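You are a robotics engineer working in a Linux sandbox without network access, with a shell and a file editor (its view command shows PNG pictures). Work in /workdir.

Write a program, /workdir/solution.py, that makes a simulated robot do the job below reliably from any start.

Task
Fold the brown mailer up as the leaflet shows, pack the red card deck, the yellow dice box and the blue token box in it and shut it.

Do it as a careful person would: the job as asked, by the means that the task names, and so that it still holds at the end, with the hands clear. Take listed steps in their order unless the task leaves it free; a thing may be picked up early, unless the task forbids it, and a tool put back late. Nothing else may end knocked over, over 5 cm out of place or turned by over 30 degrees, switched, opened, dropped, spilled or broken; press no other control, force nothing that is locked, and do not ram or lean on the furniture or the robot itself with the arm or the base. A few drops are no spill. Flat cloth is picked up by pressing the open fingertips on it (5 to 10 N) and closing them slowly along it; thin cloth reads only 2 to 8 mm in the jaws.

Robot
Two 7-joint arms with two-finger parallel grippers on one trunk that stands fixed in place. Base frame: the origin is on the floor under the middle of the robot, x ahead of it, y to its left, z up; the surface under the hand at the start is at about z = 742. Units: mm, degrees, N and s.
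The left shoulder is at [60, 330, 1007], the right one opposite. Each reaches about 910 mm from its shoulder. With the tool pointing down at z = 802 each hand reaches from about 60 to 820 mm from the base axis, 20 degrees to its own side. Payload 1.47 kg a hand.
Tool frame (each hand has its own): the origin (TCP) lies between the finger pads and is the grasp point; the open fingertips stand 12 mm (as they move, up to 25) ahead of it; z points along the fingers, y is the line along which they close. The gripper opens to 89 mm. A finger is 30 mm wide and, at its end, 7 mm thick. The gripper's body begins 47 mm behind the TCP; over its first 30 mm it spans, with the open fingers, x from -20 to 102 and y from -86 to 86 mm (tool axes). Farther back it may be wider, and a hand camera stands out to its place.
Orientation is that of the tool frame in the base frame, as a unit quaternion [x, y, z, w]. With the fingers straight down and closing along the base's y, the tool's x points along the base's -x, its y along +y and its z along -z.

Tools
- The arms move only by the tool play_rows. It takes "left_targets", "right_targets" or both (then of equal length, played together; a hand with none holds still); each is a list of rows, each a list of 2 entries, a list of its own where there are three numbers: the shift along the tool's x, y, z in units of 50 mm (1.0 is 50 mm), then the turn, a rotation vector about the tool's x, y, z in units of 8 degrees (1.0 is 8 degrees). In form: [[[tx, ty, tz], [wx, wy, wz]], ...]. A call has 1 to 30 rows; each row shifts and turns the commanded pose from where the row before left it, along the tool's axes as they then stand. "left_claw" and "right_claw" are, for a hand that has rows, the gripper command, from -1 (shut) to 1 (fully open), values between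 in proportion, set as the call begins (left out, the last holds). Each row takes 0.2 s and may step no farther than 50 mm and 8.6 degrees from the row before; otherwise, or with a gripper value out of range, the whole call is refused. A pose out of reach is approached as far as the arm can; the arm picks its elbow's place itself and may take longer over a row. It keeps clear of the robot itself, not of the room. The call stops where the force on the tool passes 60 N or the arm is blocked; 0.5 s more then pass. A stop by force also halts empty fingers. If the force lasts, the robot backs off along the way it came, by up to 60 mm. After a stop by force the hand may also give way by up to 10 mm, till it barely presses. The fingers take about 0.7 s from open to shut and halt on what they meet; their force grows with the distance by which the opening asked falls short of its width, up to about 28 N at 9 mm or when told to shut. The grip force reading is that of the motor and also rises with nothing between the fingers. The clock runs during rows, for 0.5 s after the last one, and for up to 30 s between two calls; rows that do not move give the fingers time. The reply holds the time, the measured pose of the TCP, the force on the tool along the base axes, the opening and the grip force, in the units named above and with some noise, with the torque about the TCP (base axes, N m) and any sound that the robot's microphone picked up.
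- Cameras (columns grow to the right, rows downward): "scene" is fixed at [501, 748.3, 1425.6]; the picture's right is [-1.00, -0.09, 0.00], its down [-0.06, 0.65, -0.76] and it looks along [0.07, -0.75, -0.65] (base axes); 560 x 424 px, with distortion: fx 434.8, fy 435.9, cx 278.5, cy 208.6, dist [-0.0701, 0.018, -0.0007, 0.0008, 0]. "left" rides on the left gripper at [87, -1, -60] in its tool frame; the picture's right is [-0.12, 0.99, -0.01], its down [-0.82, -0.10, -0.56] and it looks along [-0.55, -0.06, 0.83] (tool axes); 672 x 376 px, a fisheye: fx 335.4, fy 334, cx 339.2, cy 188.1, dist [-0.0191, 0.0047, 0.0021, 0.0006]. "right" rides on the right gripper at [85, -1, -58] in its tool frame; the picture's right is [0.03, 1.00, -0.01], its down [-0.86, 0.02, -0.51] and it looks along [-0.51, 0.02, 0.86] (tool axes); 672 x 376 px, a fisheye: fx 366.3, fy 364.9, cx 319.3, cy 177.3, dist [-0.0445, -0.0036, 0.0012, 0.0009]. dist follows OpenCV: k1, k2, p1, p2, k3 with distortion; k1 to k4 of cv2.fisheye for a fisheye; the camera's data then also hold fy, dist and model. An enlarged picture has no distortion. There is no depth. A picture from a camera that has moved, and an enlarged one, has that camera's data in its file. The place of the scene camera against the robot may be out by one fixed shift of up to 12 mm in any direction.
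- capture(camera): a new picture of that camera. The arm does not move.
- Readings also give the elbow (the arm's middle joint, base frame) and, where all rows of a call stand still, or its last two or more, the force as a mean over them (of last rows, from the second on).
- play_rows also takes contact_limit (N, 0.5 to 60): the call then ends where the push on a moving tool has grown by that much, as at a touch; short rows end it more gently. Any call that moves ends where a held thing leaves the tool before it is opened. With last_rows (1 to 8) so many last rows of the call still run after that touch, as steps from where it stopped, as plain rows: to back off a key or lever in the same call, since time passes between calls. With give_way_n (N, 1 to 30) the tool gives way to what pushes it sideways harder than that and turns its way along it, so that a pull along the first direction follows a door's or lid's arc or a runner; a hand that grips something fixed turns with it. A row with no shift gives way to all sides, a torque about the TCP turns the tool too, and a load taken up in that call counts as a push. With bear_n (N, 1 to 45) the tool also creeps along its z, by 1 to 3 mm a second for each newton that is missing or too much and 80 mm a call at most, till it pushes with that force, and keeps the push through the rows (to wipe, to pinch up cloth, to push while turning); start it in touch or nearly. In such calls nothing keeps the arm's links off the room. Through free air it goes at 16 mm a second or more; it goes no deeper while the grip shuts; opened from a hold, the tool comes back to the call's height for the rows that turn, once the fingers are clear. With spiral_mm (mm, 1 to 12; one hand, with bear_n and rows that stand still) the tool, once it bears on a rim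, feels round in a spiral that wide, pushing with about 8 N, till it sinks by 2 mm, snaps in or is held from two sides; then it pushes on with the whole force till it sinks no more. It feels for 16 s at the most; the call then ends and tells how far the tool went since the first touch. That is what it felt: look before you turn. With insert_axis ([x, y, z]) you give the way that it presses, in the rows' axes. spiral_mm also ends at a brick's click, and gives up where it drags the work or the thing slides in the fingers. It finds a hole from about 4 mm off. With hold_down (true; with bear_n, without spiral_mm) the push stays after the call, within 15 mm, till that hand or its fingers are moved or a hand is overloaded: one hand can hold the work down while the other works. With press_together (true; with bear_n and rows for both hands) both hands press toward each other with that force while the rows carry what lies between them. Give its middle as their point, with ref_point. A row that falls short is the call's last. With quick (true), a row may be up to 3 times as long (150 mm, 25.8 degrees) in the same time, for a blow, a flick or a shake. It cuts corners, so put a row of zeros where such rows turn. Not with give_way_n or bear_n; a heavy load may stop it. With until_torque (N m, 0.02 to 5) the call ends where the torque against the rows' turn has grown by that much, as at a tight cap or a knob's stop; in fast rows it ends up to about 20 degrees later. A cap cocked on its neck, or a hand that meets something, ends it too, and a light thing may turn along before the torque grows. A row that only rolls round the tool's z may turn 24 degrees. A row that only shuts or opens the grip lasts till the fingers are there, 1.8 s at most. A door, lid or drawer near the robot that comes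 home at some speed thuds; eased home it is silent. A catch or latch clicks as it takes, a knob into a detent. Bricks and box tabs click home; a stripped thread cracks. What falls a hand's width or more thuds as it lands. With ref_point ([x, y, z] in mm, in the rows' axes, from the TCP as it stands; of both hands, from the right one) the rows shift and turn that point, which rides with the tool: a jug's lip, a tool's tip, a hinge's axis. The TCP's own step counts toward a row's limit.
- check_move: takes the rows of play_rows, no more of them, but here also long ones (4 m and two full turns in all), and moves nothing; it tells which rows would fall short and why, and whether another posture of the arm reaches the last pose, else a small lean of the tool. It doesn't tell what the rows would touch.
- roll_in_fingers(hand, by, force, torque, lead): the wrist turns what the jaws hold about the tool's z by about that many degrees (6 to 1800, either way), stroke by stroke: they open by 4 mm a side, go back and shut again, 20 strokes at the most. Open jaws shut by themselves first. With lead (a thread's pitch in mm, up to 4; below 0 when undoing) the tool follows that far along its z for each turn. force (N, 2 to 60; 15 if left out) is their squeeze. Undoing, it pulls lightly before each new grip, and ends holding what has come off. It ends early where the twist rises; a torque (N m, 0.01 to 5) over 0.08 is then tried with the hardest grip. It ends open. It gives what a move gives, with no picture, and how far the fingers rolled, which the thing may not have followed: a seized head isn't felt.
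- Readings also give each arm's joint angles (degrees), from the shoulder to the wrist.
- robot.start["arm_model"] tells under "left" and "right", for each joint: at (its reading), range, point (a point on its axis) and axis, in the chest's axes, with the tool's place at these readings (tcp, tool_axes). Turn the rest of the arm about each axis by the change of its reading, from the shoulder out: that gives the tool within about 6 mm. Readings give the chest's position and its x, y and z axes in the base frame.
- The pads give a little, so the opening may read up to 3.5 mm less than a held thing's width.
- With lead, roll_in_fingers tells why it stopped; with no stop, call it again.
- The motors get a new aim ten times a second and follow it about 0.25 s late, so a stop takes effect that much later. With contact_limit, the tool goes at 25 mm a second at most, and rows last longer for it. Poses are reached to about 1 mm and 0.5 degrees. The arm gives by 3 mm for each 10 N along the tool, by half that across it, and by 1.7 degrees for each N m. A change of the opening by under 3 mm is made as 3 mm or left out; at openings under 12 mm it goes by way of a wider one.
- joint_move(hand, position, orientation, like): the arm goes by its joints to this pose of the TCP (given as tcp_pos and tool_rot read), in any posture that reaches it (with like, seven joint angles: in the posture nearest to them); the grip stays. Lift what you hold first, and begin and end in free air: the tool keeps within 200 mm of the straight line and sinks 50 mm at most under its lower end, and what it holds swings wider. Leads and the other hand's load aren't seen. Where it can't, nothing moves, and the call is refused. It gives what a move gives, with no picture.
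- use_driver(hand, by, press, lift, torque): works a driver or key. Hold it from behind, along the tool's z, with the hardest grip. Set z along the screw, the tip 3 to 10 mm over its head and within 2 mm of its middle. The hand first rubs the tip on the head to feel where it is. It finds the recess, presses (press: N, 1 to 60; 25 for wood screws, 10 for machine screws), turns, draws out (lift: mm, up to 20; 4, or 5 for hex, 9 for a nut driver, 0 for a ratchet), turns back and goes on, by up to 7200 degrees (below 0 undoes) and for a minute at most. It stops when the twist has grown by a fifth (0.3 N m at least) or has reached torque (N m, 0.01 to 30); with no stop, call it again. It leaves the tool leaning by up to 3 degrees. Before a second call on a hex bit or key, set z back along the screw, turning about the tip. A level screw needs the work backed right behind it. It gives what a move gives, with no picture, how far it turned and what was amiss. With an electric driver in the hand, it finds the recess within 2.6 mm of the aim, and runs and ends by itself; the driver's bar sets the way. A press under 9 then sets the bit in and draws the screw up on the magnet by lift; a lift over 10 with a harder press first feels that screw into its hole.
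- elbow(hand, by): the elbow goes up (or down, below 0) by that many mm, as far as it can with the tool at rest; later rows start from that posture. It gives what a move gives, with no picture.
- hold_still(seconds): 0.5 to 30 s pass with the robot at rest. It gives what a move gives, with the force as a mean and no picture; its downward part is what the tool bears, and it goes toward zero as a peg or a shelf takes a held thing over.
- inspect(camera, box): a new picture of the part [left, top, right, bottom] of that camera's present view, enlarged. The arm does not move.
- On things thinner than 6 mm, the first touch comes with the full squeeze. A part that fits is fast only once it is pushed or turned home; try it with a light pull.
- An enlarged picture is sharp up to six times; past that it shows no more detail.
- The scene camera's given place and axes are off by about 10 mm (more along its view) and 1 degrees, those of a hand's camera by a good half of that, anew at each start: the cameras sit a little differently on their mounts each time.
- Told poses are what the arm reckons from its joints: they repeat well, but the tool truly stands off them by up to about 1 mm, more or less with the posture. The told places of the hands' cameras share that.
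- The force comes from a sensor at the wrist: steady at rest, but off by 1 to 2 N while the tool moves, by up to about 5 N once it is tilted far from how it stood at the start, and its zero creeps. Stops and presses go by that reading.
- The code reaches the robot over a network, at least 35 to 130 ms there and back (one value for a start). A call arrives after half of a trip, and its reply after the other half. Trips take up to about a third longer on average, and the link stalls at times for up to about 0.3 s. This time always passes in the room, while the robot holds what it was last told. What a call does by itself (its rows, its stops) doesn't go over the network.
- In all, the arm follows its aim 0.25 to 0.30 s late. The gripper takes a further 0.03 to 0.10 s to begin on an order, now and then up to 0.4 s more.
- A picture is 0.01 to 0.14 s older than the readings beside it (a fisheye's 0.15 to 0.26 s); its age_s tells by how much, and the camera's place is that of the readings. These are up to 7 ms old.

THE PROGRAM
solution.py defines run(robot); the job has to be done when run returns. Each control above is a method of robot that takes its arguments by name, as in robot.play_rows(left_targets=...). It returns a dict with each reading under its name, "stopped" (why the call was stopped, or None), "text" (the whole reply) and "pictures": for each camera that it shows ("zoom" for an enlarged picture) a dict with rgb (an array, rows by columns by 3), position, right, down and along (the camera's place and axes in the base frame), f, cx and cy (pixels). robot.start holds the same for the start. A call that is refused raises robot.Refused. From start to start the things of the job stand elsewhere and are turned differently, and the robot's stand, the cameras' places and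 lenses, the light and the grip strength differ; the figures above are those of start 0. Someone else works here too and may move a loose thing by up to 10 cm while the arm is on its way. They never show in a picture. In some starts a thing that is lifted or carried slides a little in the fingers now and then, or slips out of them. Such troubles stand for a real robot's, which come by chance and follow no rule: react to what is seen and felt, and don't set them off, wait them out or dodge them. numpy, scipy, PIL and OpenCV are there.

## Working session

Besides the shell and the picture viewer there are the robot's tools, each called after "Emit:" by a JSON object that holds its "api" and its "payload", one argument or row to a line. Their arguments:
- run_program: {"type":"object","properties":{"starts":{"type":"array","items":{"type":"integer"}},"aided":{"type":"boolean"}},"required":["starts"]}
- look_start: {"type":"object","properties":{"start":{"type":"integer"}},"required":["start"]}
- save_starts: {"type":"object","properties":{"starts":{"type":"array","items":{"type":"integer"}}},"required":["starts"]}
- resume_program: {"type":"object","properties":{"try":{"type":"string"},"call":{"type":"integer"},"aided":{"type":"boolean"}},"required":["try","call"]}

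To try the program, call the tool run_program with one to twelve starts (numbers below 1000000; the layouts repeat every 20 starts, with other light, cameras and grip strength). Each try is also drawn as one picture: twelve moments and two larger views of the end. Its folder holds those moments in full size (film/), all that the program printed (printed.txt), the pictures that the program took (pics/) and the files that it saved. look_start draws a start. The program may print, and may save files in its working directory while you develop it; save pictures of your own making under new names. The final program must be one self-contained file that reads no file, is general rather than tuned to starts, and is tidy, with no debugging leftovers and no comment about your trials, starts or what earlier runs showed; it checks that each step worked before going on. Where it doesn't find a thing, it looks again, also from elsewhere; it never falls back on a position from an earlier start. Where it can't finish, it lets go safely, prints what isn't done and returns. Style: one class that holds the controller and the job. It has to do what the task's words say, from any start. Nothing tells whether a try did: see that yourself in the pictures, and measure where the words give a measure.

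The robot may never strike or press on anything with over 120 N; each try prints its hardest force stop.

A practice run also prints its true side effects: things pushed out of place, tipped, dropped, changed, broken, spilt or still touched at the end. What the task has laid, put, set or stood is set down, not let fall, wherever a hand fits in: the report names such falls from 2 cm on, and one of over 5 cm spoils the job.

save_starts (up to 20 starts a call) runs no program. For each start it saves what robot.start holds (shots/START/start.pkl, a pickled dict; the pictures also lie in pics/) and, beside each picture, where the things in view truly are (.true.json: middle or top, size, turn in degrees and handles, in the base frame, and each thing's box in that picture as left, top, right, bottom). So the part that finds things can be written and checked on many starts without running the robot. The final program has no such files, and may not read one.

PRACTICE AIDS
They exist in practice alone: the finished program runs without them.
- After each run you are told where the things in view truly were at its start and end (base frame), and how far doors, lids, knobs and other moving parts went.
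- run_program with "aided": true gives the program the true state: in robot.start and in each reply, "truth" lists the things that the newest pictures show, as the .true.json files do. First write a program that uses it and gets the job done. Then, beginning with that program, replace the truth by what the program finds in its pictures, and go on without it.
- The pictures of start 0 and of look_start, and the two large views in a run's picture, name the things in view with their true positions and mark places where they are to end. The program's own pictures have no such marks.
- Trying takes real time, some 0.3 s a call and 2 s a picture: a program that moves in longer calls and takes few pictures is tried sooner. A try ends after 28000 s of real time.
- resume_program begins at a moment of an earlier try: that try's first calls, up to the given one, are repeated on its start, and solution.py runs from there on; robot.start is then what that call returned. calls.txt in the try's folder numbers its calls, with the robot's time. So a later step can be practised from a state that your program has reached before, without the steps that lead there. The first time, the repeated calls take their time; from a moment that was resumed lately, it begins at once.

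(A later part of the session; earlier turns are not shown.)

```bash
cd /workdir && ls && cat ctl.py && cat mech.py
```

```text
build.py
cam.py
ctl.py
dev.py
e1.py
e2.py
e3.py
ed.py
edge.py
geo.py
kin.py
lib.py
mech.py
mock.py
mont.py
pics
runs
scan.py
shots
solution.py
start0
tr.py
v
import re

import numpy as np
import cv2
from scipy.spatial.transform import Rotation as Rot

LEFT, RIGHT = 1, -1
NAME = {LEFT: 'left', RIGHT: 'right'}
X, Y, Z = np.eye(3)
TIP = np.array([0.0, 0.0, 25.0])  # the shut fingertips in the tool frame
POSTURE = [-91, 50, 116, 133, -44, 76, 2]  # joints of either arm at rest, elbow out


def V(*a):
    return np.array(a, float)


def sin(deg):
    return np.sin(np.radians(deg))


def cos(deg):
    return np.cos(np.radians(deg))


def unit(v):
    return np.asarray(v, float) / np.linalg.norm(v)


def turn(axis, deg):
    return Rot.from_rotvec(unit(axis) * np.radians(deg)).as_matrix()


def aim(z, x):
    """Tool axes with the fingers along z and the camera as near to x as that allows."""
    z = unit(z)
    x = unit(x - z * (x @ z))
    return np.column_stack([x, np.cross(z, x), z])


def lean(side, camera, out=0.0, near=0.0):
    """Fingers down, then the wrist leant out to the hand's side and toward the robot."""
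    return turn(Y, -near) @ turn(X, -side * out) @ aim(-Z, camera)


def span(a, b, step):
    """Even steps from a to b, both included."""
    return np.linspace(a, b, int(np.ceil(abs(b - a) / step)) + 1)


def setback(opening):
    """How far the fingertips stand behind their shut place at this opening."""
    return 55.0 - np.sqrt(55.0 ** 2 - (opening / 2 - 9.0) ** 2)


def stand_off(normal, R):
    """How far the middle of the shut fingertips stays from the mid-plane of a card that they touch."""
    x, y, z = np.abs(normal @ R)
    return 1.5 + 9.5 * x + 5.5 * (np.hypot(x, z) - z) + 7 * y


class Trouble(Exception):
    """A step could not be done."""


class Job:
    def __init__(self, robot):
        self.robot = robot
        self.now = robot.start
        self.origin, self.axes = np.zeros(3), np.eye(3)
        self.aimed = {}
        self.carrying = False
        self.setup()
        self.sync(LEFT, RIGHT)

    # ---- controller: poses are (place of the shut fingertips, tool axes) in the mailer's frame

    def read(self, hand, what):
        return np.array(self.now[f'{NAME[hand]}_{what}'], float)

    def sync(self, *hands):
        for hand in hands:
            self.aimed[hand] = self.read(hand, 'tcp_pos'), Rot.from_quat(self.read(hand, 'tool_rot')).as_matrix()

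    def local(self, p, R):
        return self.axes.T @ (p - self.origin), self.axes.T @ R

    def pose(self, hand):
        p, R = self.aimed[hand]
        return self.local(p + R @ TIP, R)

    def tip(self, hand):
        R = Rot.from_quat(self.read(hand, 'tool_rot')).as_matrix()
        return self.local(self.read(hand, 'tcp_pos') + R @ TIP, R)[0]

    def force(self, hand):
        mean = f'{NAME[hand]}_mean force' in self.now
        return self.axes.T @ self.read(hand, 'mean force' if mean else 'contact_force')

    def go(self, paths, claws=None, step=40.0, still=0, **options):
        """Play the hands through their waypoints together. True if they got to the end."""
        paths = {h: [p] if isinstance(p, tuple) else list(p) for h, p in paths.items()}
        last = {h: self.pose(h) for h in paths}
        dense = {h: [] for h in paths}
        for i in range(max(map(len, paths.values()))):
            goal = {h: path[min(i, len(path) - 1)] for h, path in paths.items()}
            spin = {h: Rot.from_matrix(last[h][1].T @ goal[h][1]).as_rotvec() for h in paths}
            n = int(np.ceil(max(max(np.linalg.norm(goal[h][0] - last[h][0]) / step,
                                    np.degrees(np.linalg.norm(spin[h])) / 8.3, 0.1) for h in paths)))
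            for h in paths:
                for f in np.arange(1, n + 1) / n:
                    R = last[h][1] @ Rot.from_rotvec(spin[h] * f).as_matrix()
                    p = last[h][0] + (goal[h][0] - last[h][0]) * f - R @ TIP
                    dense[h].append((self.origin + self.axes @ p, self.axes @ R))
            last = goal
        dense = {h: poses + poses[-1:] * still for h, poses in dense.items()}
        first = 0
        while first < max(map(len, dense.values())):
            call = dict(options)
            for h, poses in dense.items():
                rows = []
                for q, Q in poses[first:first + 30]:
                    p, R = self.aimed[h]
                    rows.append([(R.T @ (q - p) / 50).tolist(),
                                 (Rot.from_matrix(R.T @ Q).as_rotvec(degrees=True) / 8).tolist()])
                    self.aimed[h] = q, Q
                call[f'{NAME[h]}_targets'] = rows
                if claws and h in claws:
                    call[f'{NAME[h]}_claw'] = float(np.clip(claws[h] / 44.5 - 1, -1, 1))
            self.now = self.robot.play_rows(**call)
            if self.now['stopped'] or 'out of reach' in self.now['text']:
                self.sync(*paths)
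                let_go = re.search(r'row (\d+).*left the tool', self.now['stopped'] or '')
                if self.carrying or not let_go:
                    return False
                first += int(let_go[1]) - 1
                return self.go({h: [self.local(p + R @ TIP, R) for p, R in poses[first:]]
                                for h, poses in dense.items()}, **options)
            first += 30
        return True

    def move(self, paths, claws=None, **options):
        """A move through free air, which has to get there."""
        if not self.go(paths, claws, **options):
            raise Trouble(f"a move fell short ({self.now['stopped'] or 'out of reach'})")
        self.sync(*paths)

    def shifted(self, hand, by):
        p, R = self.pose(hand)
        return p + by, R

    def grip(self, hand, opening):
        self.go({hand: self.pose(hand)}, {hand: opening})

    def wait(self, seconds):
        self.now = self.robot.hold_still(seconds=seconds)

    def bear(self, hand, newtons, way=-Z):
        """Press and stay so while the other hand works."""
        down = self.pose(hand)[1].T @ unit(way)
        self.go({hand: self.pose(hand)}, still=5, bear_n=newtons, hold_down=True, insert_axis=down.tolist())
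        self.sync(hand)

    def rest_pose(self, hand):
        return self.local(V(440, hand * 280, 920), aim(-Z, X - hand * Y))

    def settle(self, hand):
        """Bring the arm to its rest pose with the elbow out, where the wrist turns freely."""
        if np.abs(self.read(hand, 'joint angles') - POSTURE).max() > 15:
            p, R = self.rest_pose(hand)
            self.now = self.robot.joint_move(hand=NAME[hand], position=(self.origin + self.axes @ (p - R @ TIP)).tolist(),
                                             orientation=Rot.from_matrix(self.axes @ R).as_quat().tolist(), like=POSTURE)
            self.sync(hand)

    def retire(self, *hands):
        self.move({h: self.rest_pose(h) for h in hands})
        for hand in hands:
            self.settle(hand)

    def elbow(self, hand, height):
        """Swing the elbow to this height over the shoulder."""
        by = self.now['chest position'][2] + height - self.read(hand, 'elbow')[2]
        if abs(by) > 15:
            self.now = self.robot.elbow(hand=NAME[hand], by=float(by))
            self.sync(hand)

    # ---- the job

    def ready(self):
        for hand in (LEFT, RIGHT):
            self.settle(hand)

    def drag(self):
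        x, a = self.edge
        F = turn(Z, a)
        goal = V(x, 0, self.table) + F @ V(self.W / 2 + self.H - 50, 0, 0)
        hand = RIGHT
        R = aim(-Z, -hand * Y)
        p = V(0, hand * (self.L / 2 + self.H / 2), 3 - setback(80))
        self.move({hand: [(p + 60 * Z, R), (p + 4 * Z, R)]}, {hand: 80})
        self.bear(hand, 14)
        self.rep('on', hand)
        p, R = self.pose(hand)
        p, R = self.local(goal + F @ p, F @ R)
        self.go({hand: (p, R)}, step=10, bear_n=14, still=3)
        self.sync(hand)
        self.rep('dragged', hand)
        print(p, Rot.from_matrix(self.pose(hand)[1] @ R.T).as_rotvec(degrees=True))
        self.move({hand: self.shifted(hand, 40 * Z)})
        self.retire(hand)
        self.look()
        print(self.origin, goal)

    def lid_arc(self, hand, a):
        r = self.H + self.W + 32
        off = 8 + 24 * max(cos(a), 0) + 6 * max(-cos(a), 0)
        p = V(self.W / 2 + r * cos(a) + off * sin(a), hand * (self.L / 2 - 38), max(17, 1.5 + r * sin(a) - off * cos(a)))
        return p, turn(Z, hand * np.interp(a, [20, 125], [10, -20])) @ lean(hand, -hand * Y, out=np.interp(a, [20, 125], [60, 50]))

    def front_arc(self, hand, a):
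        near = 25
        R = lean(hand, -hand * Y, out=20, near=near)
        up = np.interp(a, [90 - near - 5, 90 - near + 5], [16, 0])
        along, normal = V(-cos(a), 0, sin(a)), V(-sin(a), 0, -cos(a))
        p = V(-self.W / 2, hand * 30, 1.5) + (self.H - 16 + up) * along
        if up:
            return p + 1.5 * normal + R @ V(0, hand * 7, up), R
        return p + stand_off(normal, R) * normal, R

    def front_wall(self, hand, far=151):
        self.elbow(hand, 130)
        self.pin(-hand, self.H - self.W / 2 + 18, -hand * 45, lean(-hand, X, out=15), 28)
        self.rep('pinned', -hand)
        p, R = self.front_arc(hand, 0)
        self.move({hand: [(p + V(-14, 0, 70), R), (p + V(-14, 0, -6), R)]}, {hand: 0})
        self.go({hand: [(p - 6 * Z, R)] + [self.front_arc(hand, a) for a in span(0, 40, 5)]}, still=2)
        self.rep('40', hand)
        self.overfold(hand, lambda a: self.front_arc(hand, a), 45)
        self.go({hand: [self.front_arc(hand, a) for a in span(far, 75, 10)]})
        self.move({hand: self.shifted(hand, V(-20, 0, 100)), -hand: self.shifted(-hand, 110 * Z)})
        self.retire(hand, -hand)
        self.rep('free', hand)

    def back_wall(self, hand, far=151):
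        other = -hand
        p, R = held = self.pose(other)
        q, Q = self.lid_arc(hand, 0)
        out = hand * 45 * Y
        roll = turn(X, hand * 15)
        self.move({other: (roll @ p + 55 * Z, roll @ R), hand: [(q + 2 * out + 100 * Z, Q), (q + out, Q)]}, {hand: 0}, step=25)
        self.rep('tilted', other); self.zoom((100, 0, 40))
        self.move({hand: (q, Q)}, step=20)
        self.go({other: held}, step=10)
        self.rep('rests', hand, other)
        self.let_go(other, 60)
        self.pin(other, -5, other * 30, lean(other, hand * Y, out=20))
        self.rep('pinned', other)
        self.go({hand: [self.lid_arc(hand, a) for a in span(10, 66, 6)]}, still=10)
        self.rep('66', hand)
        self.go({hand: [self.lid_arc(hand, a) for a in span(60, 32, 8)]})
        self.move({other: self.shifted(other, (self.H + 20) * Z)})
        self.rep('loose', hand)
        self.pin(other, 15, other * (self.L / 2 + 2 * self.H - 25), lean(other, X, out=15))
        self.rep('side', other)
        self.go({hand: [self.lid_arc(hand, a) for a in span(35, 128, 7)]}, still=2)
        self.rep('128', hand)
        self.go({hand: self.back_arc(hand, 112)}, step=20)
        self.rep('slid', hand)
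        self.overfold(hand, lambda a: self.back_arc(hand, a), 118)
        self.zoom()
        self.go({hand: [self.back_arc(hand, a) for a in span(far, 112, 8)]})
        self.go({hand: self.lid_arc(hand, 115)}, step=25)
        self.go({hand: [self.lid_arc(hand, a) for a in span(110, 75, 8)]})
        self.move({hand: self.shifted(hand, hand * 130 * Y), other: self.shifted(other, V(0, other * 20, 100))})
        self.retire(hand, other)
        self.zoom(half=50); self.rep('free', hand)

    def hold_front(self, hand):
        """Pinch the front wall from above, near this hand's end."""
        R = lean(hand, -hand * Y, out=30)
        p = V(-self.W / 2, hand * (self.L / 2 - 55), self.H - 22)
        self.move({hand: [(p - 70 * R[:, 2], R), (p, R)]}, {hand: 45})
        self.go({hand: (p, R)}, {hand: 0}, still=2)
        self.rep('pinched', hand)

    def let_go(self, hand, opening=45):
        self.grip(hand, opening)
        self.move({hand: self.shifted(hand, -60 * self.pose(hand)[1][:, 2])})

    def carry_box(self, hand, x, y, a):
        p, R = self.pose(hand)
        self.origin, self.axes = V(x, y, self.table), turn(Z, a)
        self.move({hand: (p, R)}, step=15)

    def ear_arc(self, hand, end, a):
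        out = np.interp(a, [50, 120], [45, 20])
        R = lean(hand, -X, out=out, near=np.interp(a, [30, 90], [0, 12]) if end > 0 else 0)
        length = 0.45 * self.W
        along = hand * cos(a) * Y - end * sin(a) * X
        hinge = V(end * self.W / 2, hand * (self.L / 2 - 3.3), 14)
        if a < 0:  # bent backwards, it is drawn round by its free edge
            return hinge + length * along + V(end * 15.5, hand * (a / 5 - 16), 0), R
        normal = end * cos(a) * X + hand * sin(a) * Y
        clear = 1.5 + 14 * abs(normal @ R[:, 0]) + 7 * abs(normal @ R[:, 1])
        return hinge + (length - 16) * along + clear * normal, R

    def ear(self, hand, end, far=155):
        p, R = self.ear_arc(hand, end, -60)
        p += end * 6 * X
        self.move({hand: [(p + V(0, hand * 110, 70), R), (p + hand * 70 * Y, R), (p, R)]}, {hand: 0})
        self.rep('-60', hand)
        self.go({hand: [self.ear_arc(hand, end, a) for a in span(-60, 30, 10)]}, still=2)
        self.rep('30', hand)
        self.go({hand: [self.ear_arc(hand, end, a) for a in span(38, far, 8)]})
        self.wait(5)
        self.rep('far', hand)
        p, R = self.ear_arc(hand, end, 70)
        self.move({hand: [self.ear_arc(hand, end, a) for a in span(far, 70, 15)] + [(p + V(0, hand * 60, 60), R)]})
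        self.rep('free', hand)

    def side_arc(self, hand, a):
        R = lean(hand, -X, out=np.interp(a, [35, 85], [45, 0]))
        up = np.interp(a, [30, 45], [18, 0])
        r = 2 * self.H + 6 - 18 + up
        p = V(-5, hand * (self.L / 2 + r * cos(a) + 1.5 * sin(a)), 1.5 + r * sin(a) - 1.5 * cos(a))
        return p + R @ V(0, hand * 7, up), R

    def roll_arc(self, hand, b, opening):
        r = np.interp(b, [60, 180], [30, 38])
        inboard = 6.7 * sin(b / 2) + r * sin(b) - 1.5 * cos(b)
        z = self.H + 1.5 + 6.7 * cos(b / 2) + r * cos(b) + 1.5 * sin(b)
        return V(-5, hand * (self.L / 2 - inboard + opening / 2), z - setback(opening)), aim(-Z, -X)

    def side_wall(self, hand):
        other = -hand
        p, R = self.side_arc(hand, 10)
        held = self.pose(other)
        self.move({hand: [(p + V(0, hand * 30, 60), R), (p + hand * 30 * Y, R)], other: self.shifted(other, 50 * Z)}, {hand: 0}, step=25)
        self.move({hand: (p, R)})
        self.go({other: held}, step=12)
        self.rep('down', hand, other)
        self.go({hand: [self.side_arc(hand, a) for a in span(15, 85, 6)]}, still=2)
        self.rep('85', hand, other)

    def pin(self, hand, x, y, R, newtons=22):
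        """Hold the card down under the shut fingertips."""
        p = V(x, y, 1.5 + stand_off(Z, R))
        self.move({hand: [(p + z * Z, R) for z in (self.H + 20, 20, 10, 3)]}, {hand: 0})
        self.bear(hand, newtons)

    def roll(self, hand):
        p, R = self.side_arc(hand, 38)
        self.move({hand: [(p + V(0, hand * 40, 50), R), (p + V(0, hand * 35, 0), R)]})
        self.go({hand: [self.side_arc(hand, a) for a in span(38, 85, 8)]})
        self.move({hand: [self.shifted(hand, V(0, hand * 65, -10)), self.roll_arc(hand, -40, 54)]}, {hand: 54})
        self.go({hand: [self.roll_arc(hand, b, 54) for b in span(-10, 120, 10)]})
        self.rep('b120', hand)
        for b, opening in ((135, 44), (150, 36)):
            self.go({hand: self.roll_arc(hand, b, opening)}, {hand: opening}, still=1)
        R = aim(-Z, -X)
        for opening in (32, 20, 0):
            self.go({hand: (V(-5, hand * (self.L / 2 + 1.5 - max(opening, 9.5) / 2), self.H - 54), R)}, {hand: opening}, step=8, still=2)
            self.rep(f'o{opening}', hand)
        self.grip(hand, 30)
        self.seat(hand)

    def seat(self, hand):
        R = aim(-Z, -X)
        self.move({hand: self.shifted(hand, 75 * Z)})
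        self.rep('off', hand)
        self.move({hand: [self.pose(hand)] * 3 + [(V(0, hand * (self.L / 2 - 6), self.H + 8), R)]}, {hand: 0})
        self.bear(hand, 15)
        self.wait(4)
        self.rep('seated', hand)
        self.move({hand: self.shifted(hand, V(-20, 0, 60))})
        self.rep('free', hand)

    def overfold(self, hand, arc, start):
        """Push a long wall over, press it down as far as it goes, and let the crease set."""
        self.go({hand: [arc(a) for a in span(start, 150, 7)]})
        self.rep('150', hand)
        self.bear(hand, 30, arc(160)[0] - arc(155)[0])
        self.rep('pressed', hand)
        self.wait(5)
        self.rep('far', hand); self.joints()

    def back_arc(self, hand, a):
        R = lean(hand, -hand * Y, out=25, near=-8)
        along, normal = V(cos(a), 0, sin(a)), V(sin(a), 0, -cos(a))
        return V(self.W / 2, hand * 20, 1.5) + (self.H - 16) * along + stand_off(normal, R) * normal, R

    def nudge(self, hand):
        """Tip the lid forward by its wing, so that the back ears sit down on the base."""
        R = lean(hand, -X, out=25)
        p = V(self.W / 2, hand * (self.L / 2 + 18), self.H + self.W - 28)
        self.move({hand: [self.shifted(hand, V(0, hand * 20, 20)), (p + V(0, hand * 80, 0), R), (p + V(75, hand * 80, 0), R), (p + 75 * X, R)]})
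        self.go({hand: (p - 8 * X, R)}, step=15, still=5)
        self.rep('nudge', hand)
        self.move({hand: (p + 35 * X, R)}, step=6)
        self.move({hand: (p + V(35, hand * 80, 0), R)})
        self.rep('nudged', hand)

    def pack(self, hand, item, floor):
        centre, along, size = item
        along = along * np.sign(-hand * along[1])
        R = aim(-Z, along)
        opening = min(size[1] + 24, 89)
        p = centre * V(1, 1, 0) + (5 - setback(size[1])) * Z
        self.move({hand: [(p + 130 * Z, R), (p + 30 * Z, R), (p, R)]}, {hand: opening})
        self.go({hand: (p, R)}, {hand: size[1] - 5}, still=3)
        self.rep('grasp', hand)
        q, Q = V(3, 0, floor + p[2]), aim(-Z, -X)
        high = V(0, 0, self.H + 30)
        self.carrying = True
        self.move({hand: [(p + high, R), (V(p[0], hand * (self.L / 2 + 190), high[2]), R), (V(-30, hand * (self.L / 2 + 170), high[2]), Q),
                          (high - 30 * X, Q), (high + 3 * X, Q), (q + 6 * Z, Q)]})
        self.go({hand: (q - 3 * Z, Q)}, step=3, contact_limit=4)
        self.carrying = False
        self.rep('set', hand)
        self.grip(hand, size[1] + 7)
        self.move({hand: [(high + 3 * X, Q), (high + V(-30, 0, 20), Q)]})
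        self.retire(hand)

    def wing_arc(self, hand, b, opening):
        r = 44
        x = self.W / 2 - r * sin(b) + 1.5 * cos(b) + opening / 2
        y = self.L / 2 - 11.5 + r * cos(b) + 1.5 * sin(b) - setback(opening)
        return V(x, hand * y, self.H + 57), lean(hand, -hand * Y, out=88)

    def wing(self, hand):
        p, R = self.wing_arc(hand, -35, 54)
        self.elbow(hand, 220)
        self.move({hand: [(p + V(-80, hand * 70, 20), R), (p + hand * 55 * Y, R), (p, R)]}, {hand: 54})
        for b0, b1 in ((-20, 30), (40, 80), (90, 115)):
            self.go({hand: [self.wing_arc(hand, b, 54) for b in span(b0, b1, 10)]}, still=2)
            self.rep(f'b{b1}', hand)
        for b, opening in ((132, 37), (148, 27), (162, 16.5)):
            self.go({hand: self.wing_arc(hand, b, opening)}, {hand: opening}, still=1)
            self.rep(f'b{b}', hand)
        self.wait(5)
        self.shot(hand)
        p, R = self.wing_arc(hand, 80, 54)
        self.move({hand: [self.wing_arc(hand, b, 54) for b in (135, 120, 100)] + [(p, R), (p + hand * 60 * Y, R)]}, {hand: 54})
        self.rep('free', hand)

    def flap_pose(self, hand, lid, flap):
        """Where the hand is that holds the tuck flap by its side edge, at these angles of lid and flap."""
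        along = turn(Y, -lid - flap) @ Z
        p = V(self.W / 2, hand * (self.L / 2 - 32), self.H + 1.5) + (self.W - 3) * turn(Y, -lid) @ Z + 22 * along
        return p, aim(-hand * Y, -along)

    def steady(self, hand):
        """Bear on the top of the side wall, clear of the wing."""
        R = lean(hand, -X, out=50)
        p = V(-5, hand * (self.L / 2 - 6), self.H + 9)
        self.move({hand: [(p + V(0, hand * 50, 30), R), (p + 5 * Z, R)]}, {hand: 0})
        self.bear(hand, 15)

    def tuck(self, hand):
        p, R = self.flap_pose(hand, 0, 0)
        out = p + hand * 60 * Y
        self.elbow(hand, 220)
        self.move({hand: [(out + hand * 40 * Y, turn(Y, -a) @ R) for a in (180, 90, 0)] + [(out, R), (p, R)]}, {hand: 70})
        self.rep('at flap', hand); self.joints()
        self.go({hand: (p, R)}, {hand: 0}, still=3)
        self.rep('pinched', hand)
        for path in ([(5, 20), (10, 40), (15, 60), (20, 80)], [(30, 95), (40, 107)], [(50, 107), (55, 107)], [(62, 106)], [(68, 103)]):
            self.go({hand: [self.flap_pose(hand, *angles) for angles in path]}, still=2)
            self.rep(f'{path[-1]}', hand, -hand)
        self.shot(hand); self.zoom(half=50)
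        self.grip(hand, 13)
        self.rep('open', hand)
        self.move({hand: self.shifted(hand, hand * 70 * Y)})
        self.rep('out', hand)
```

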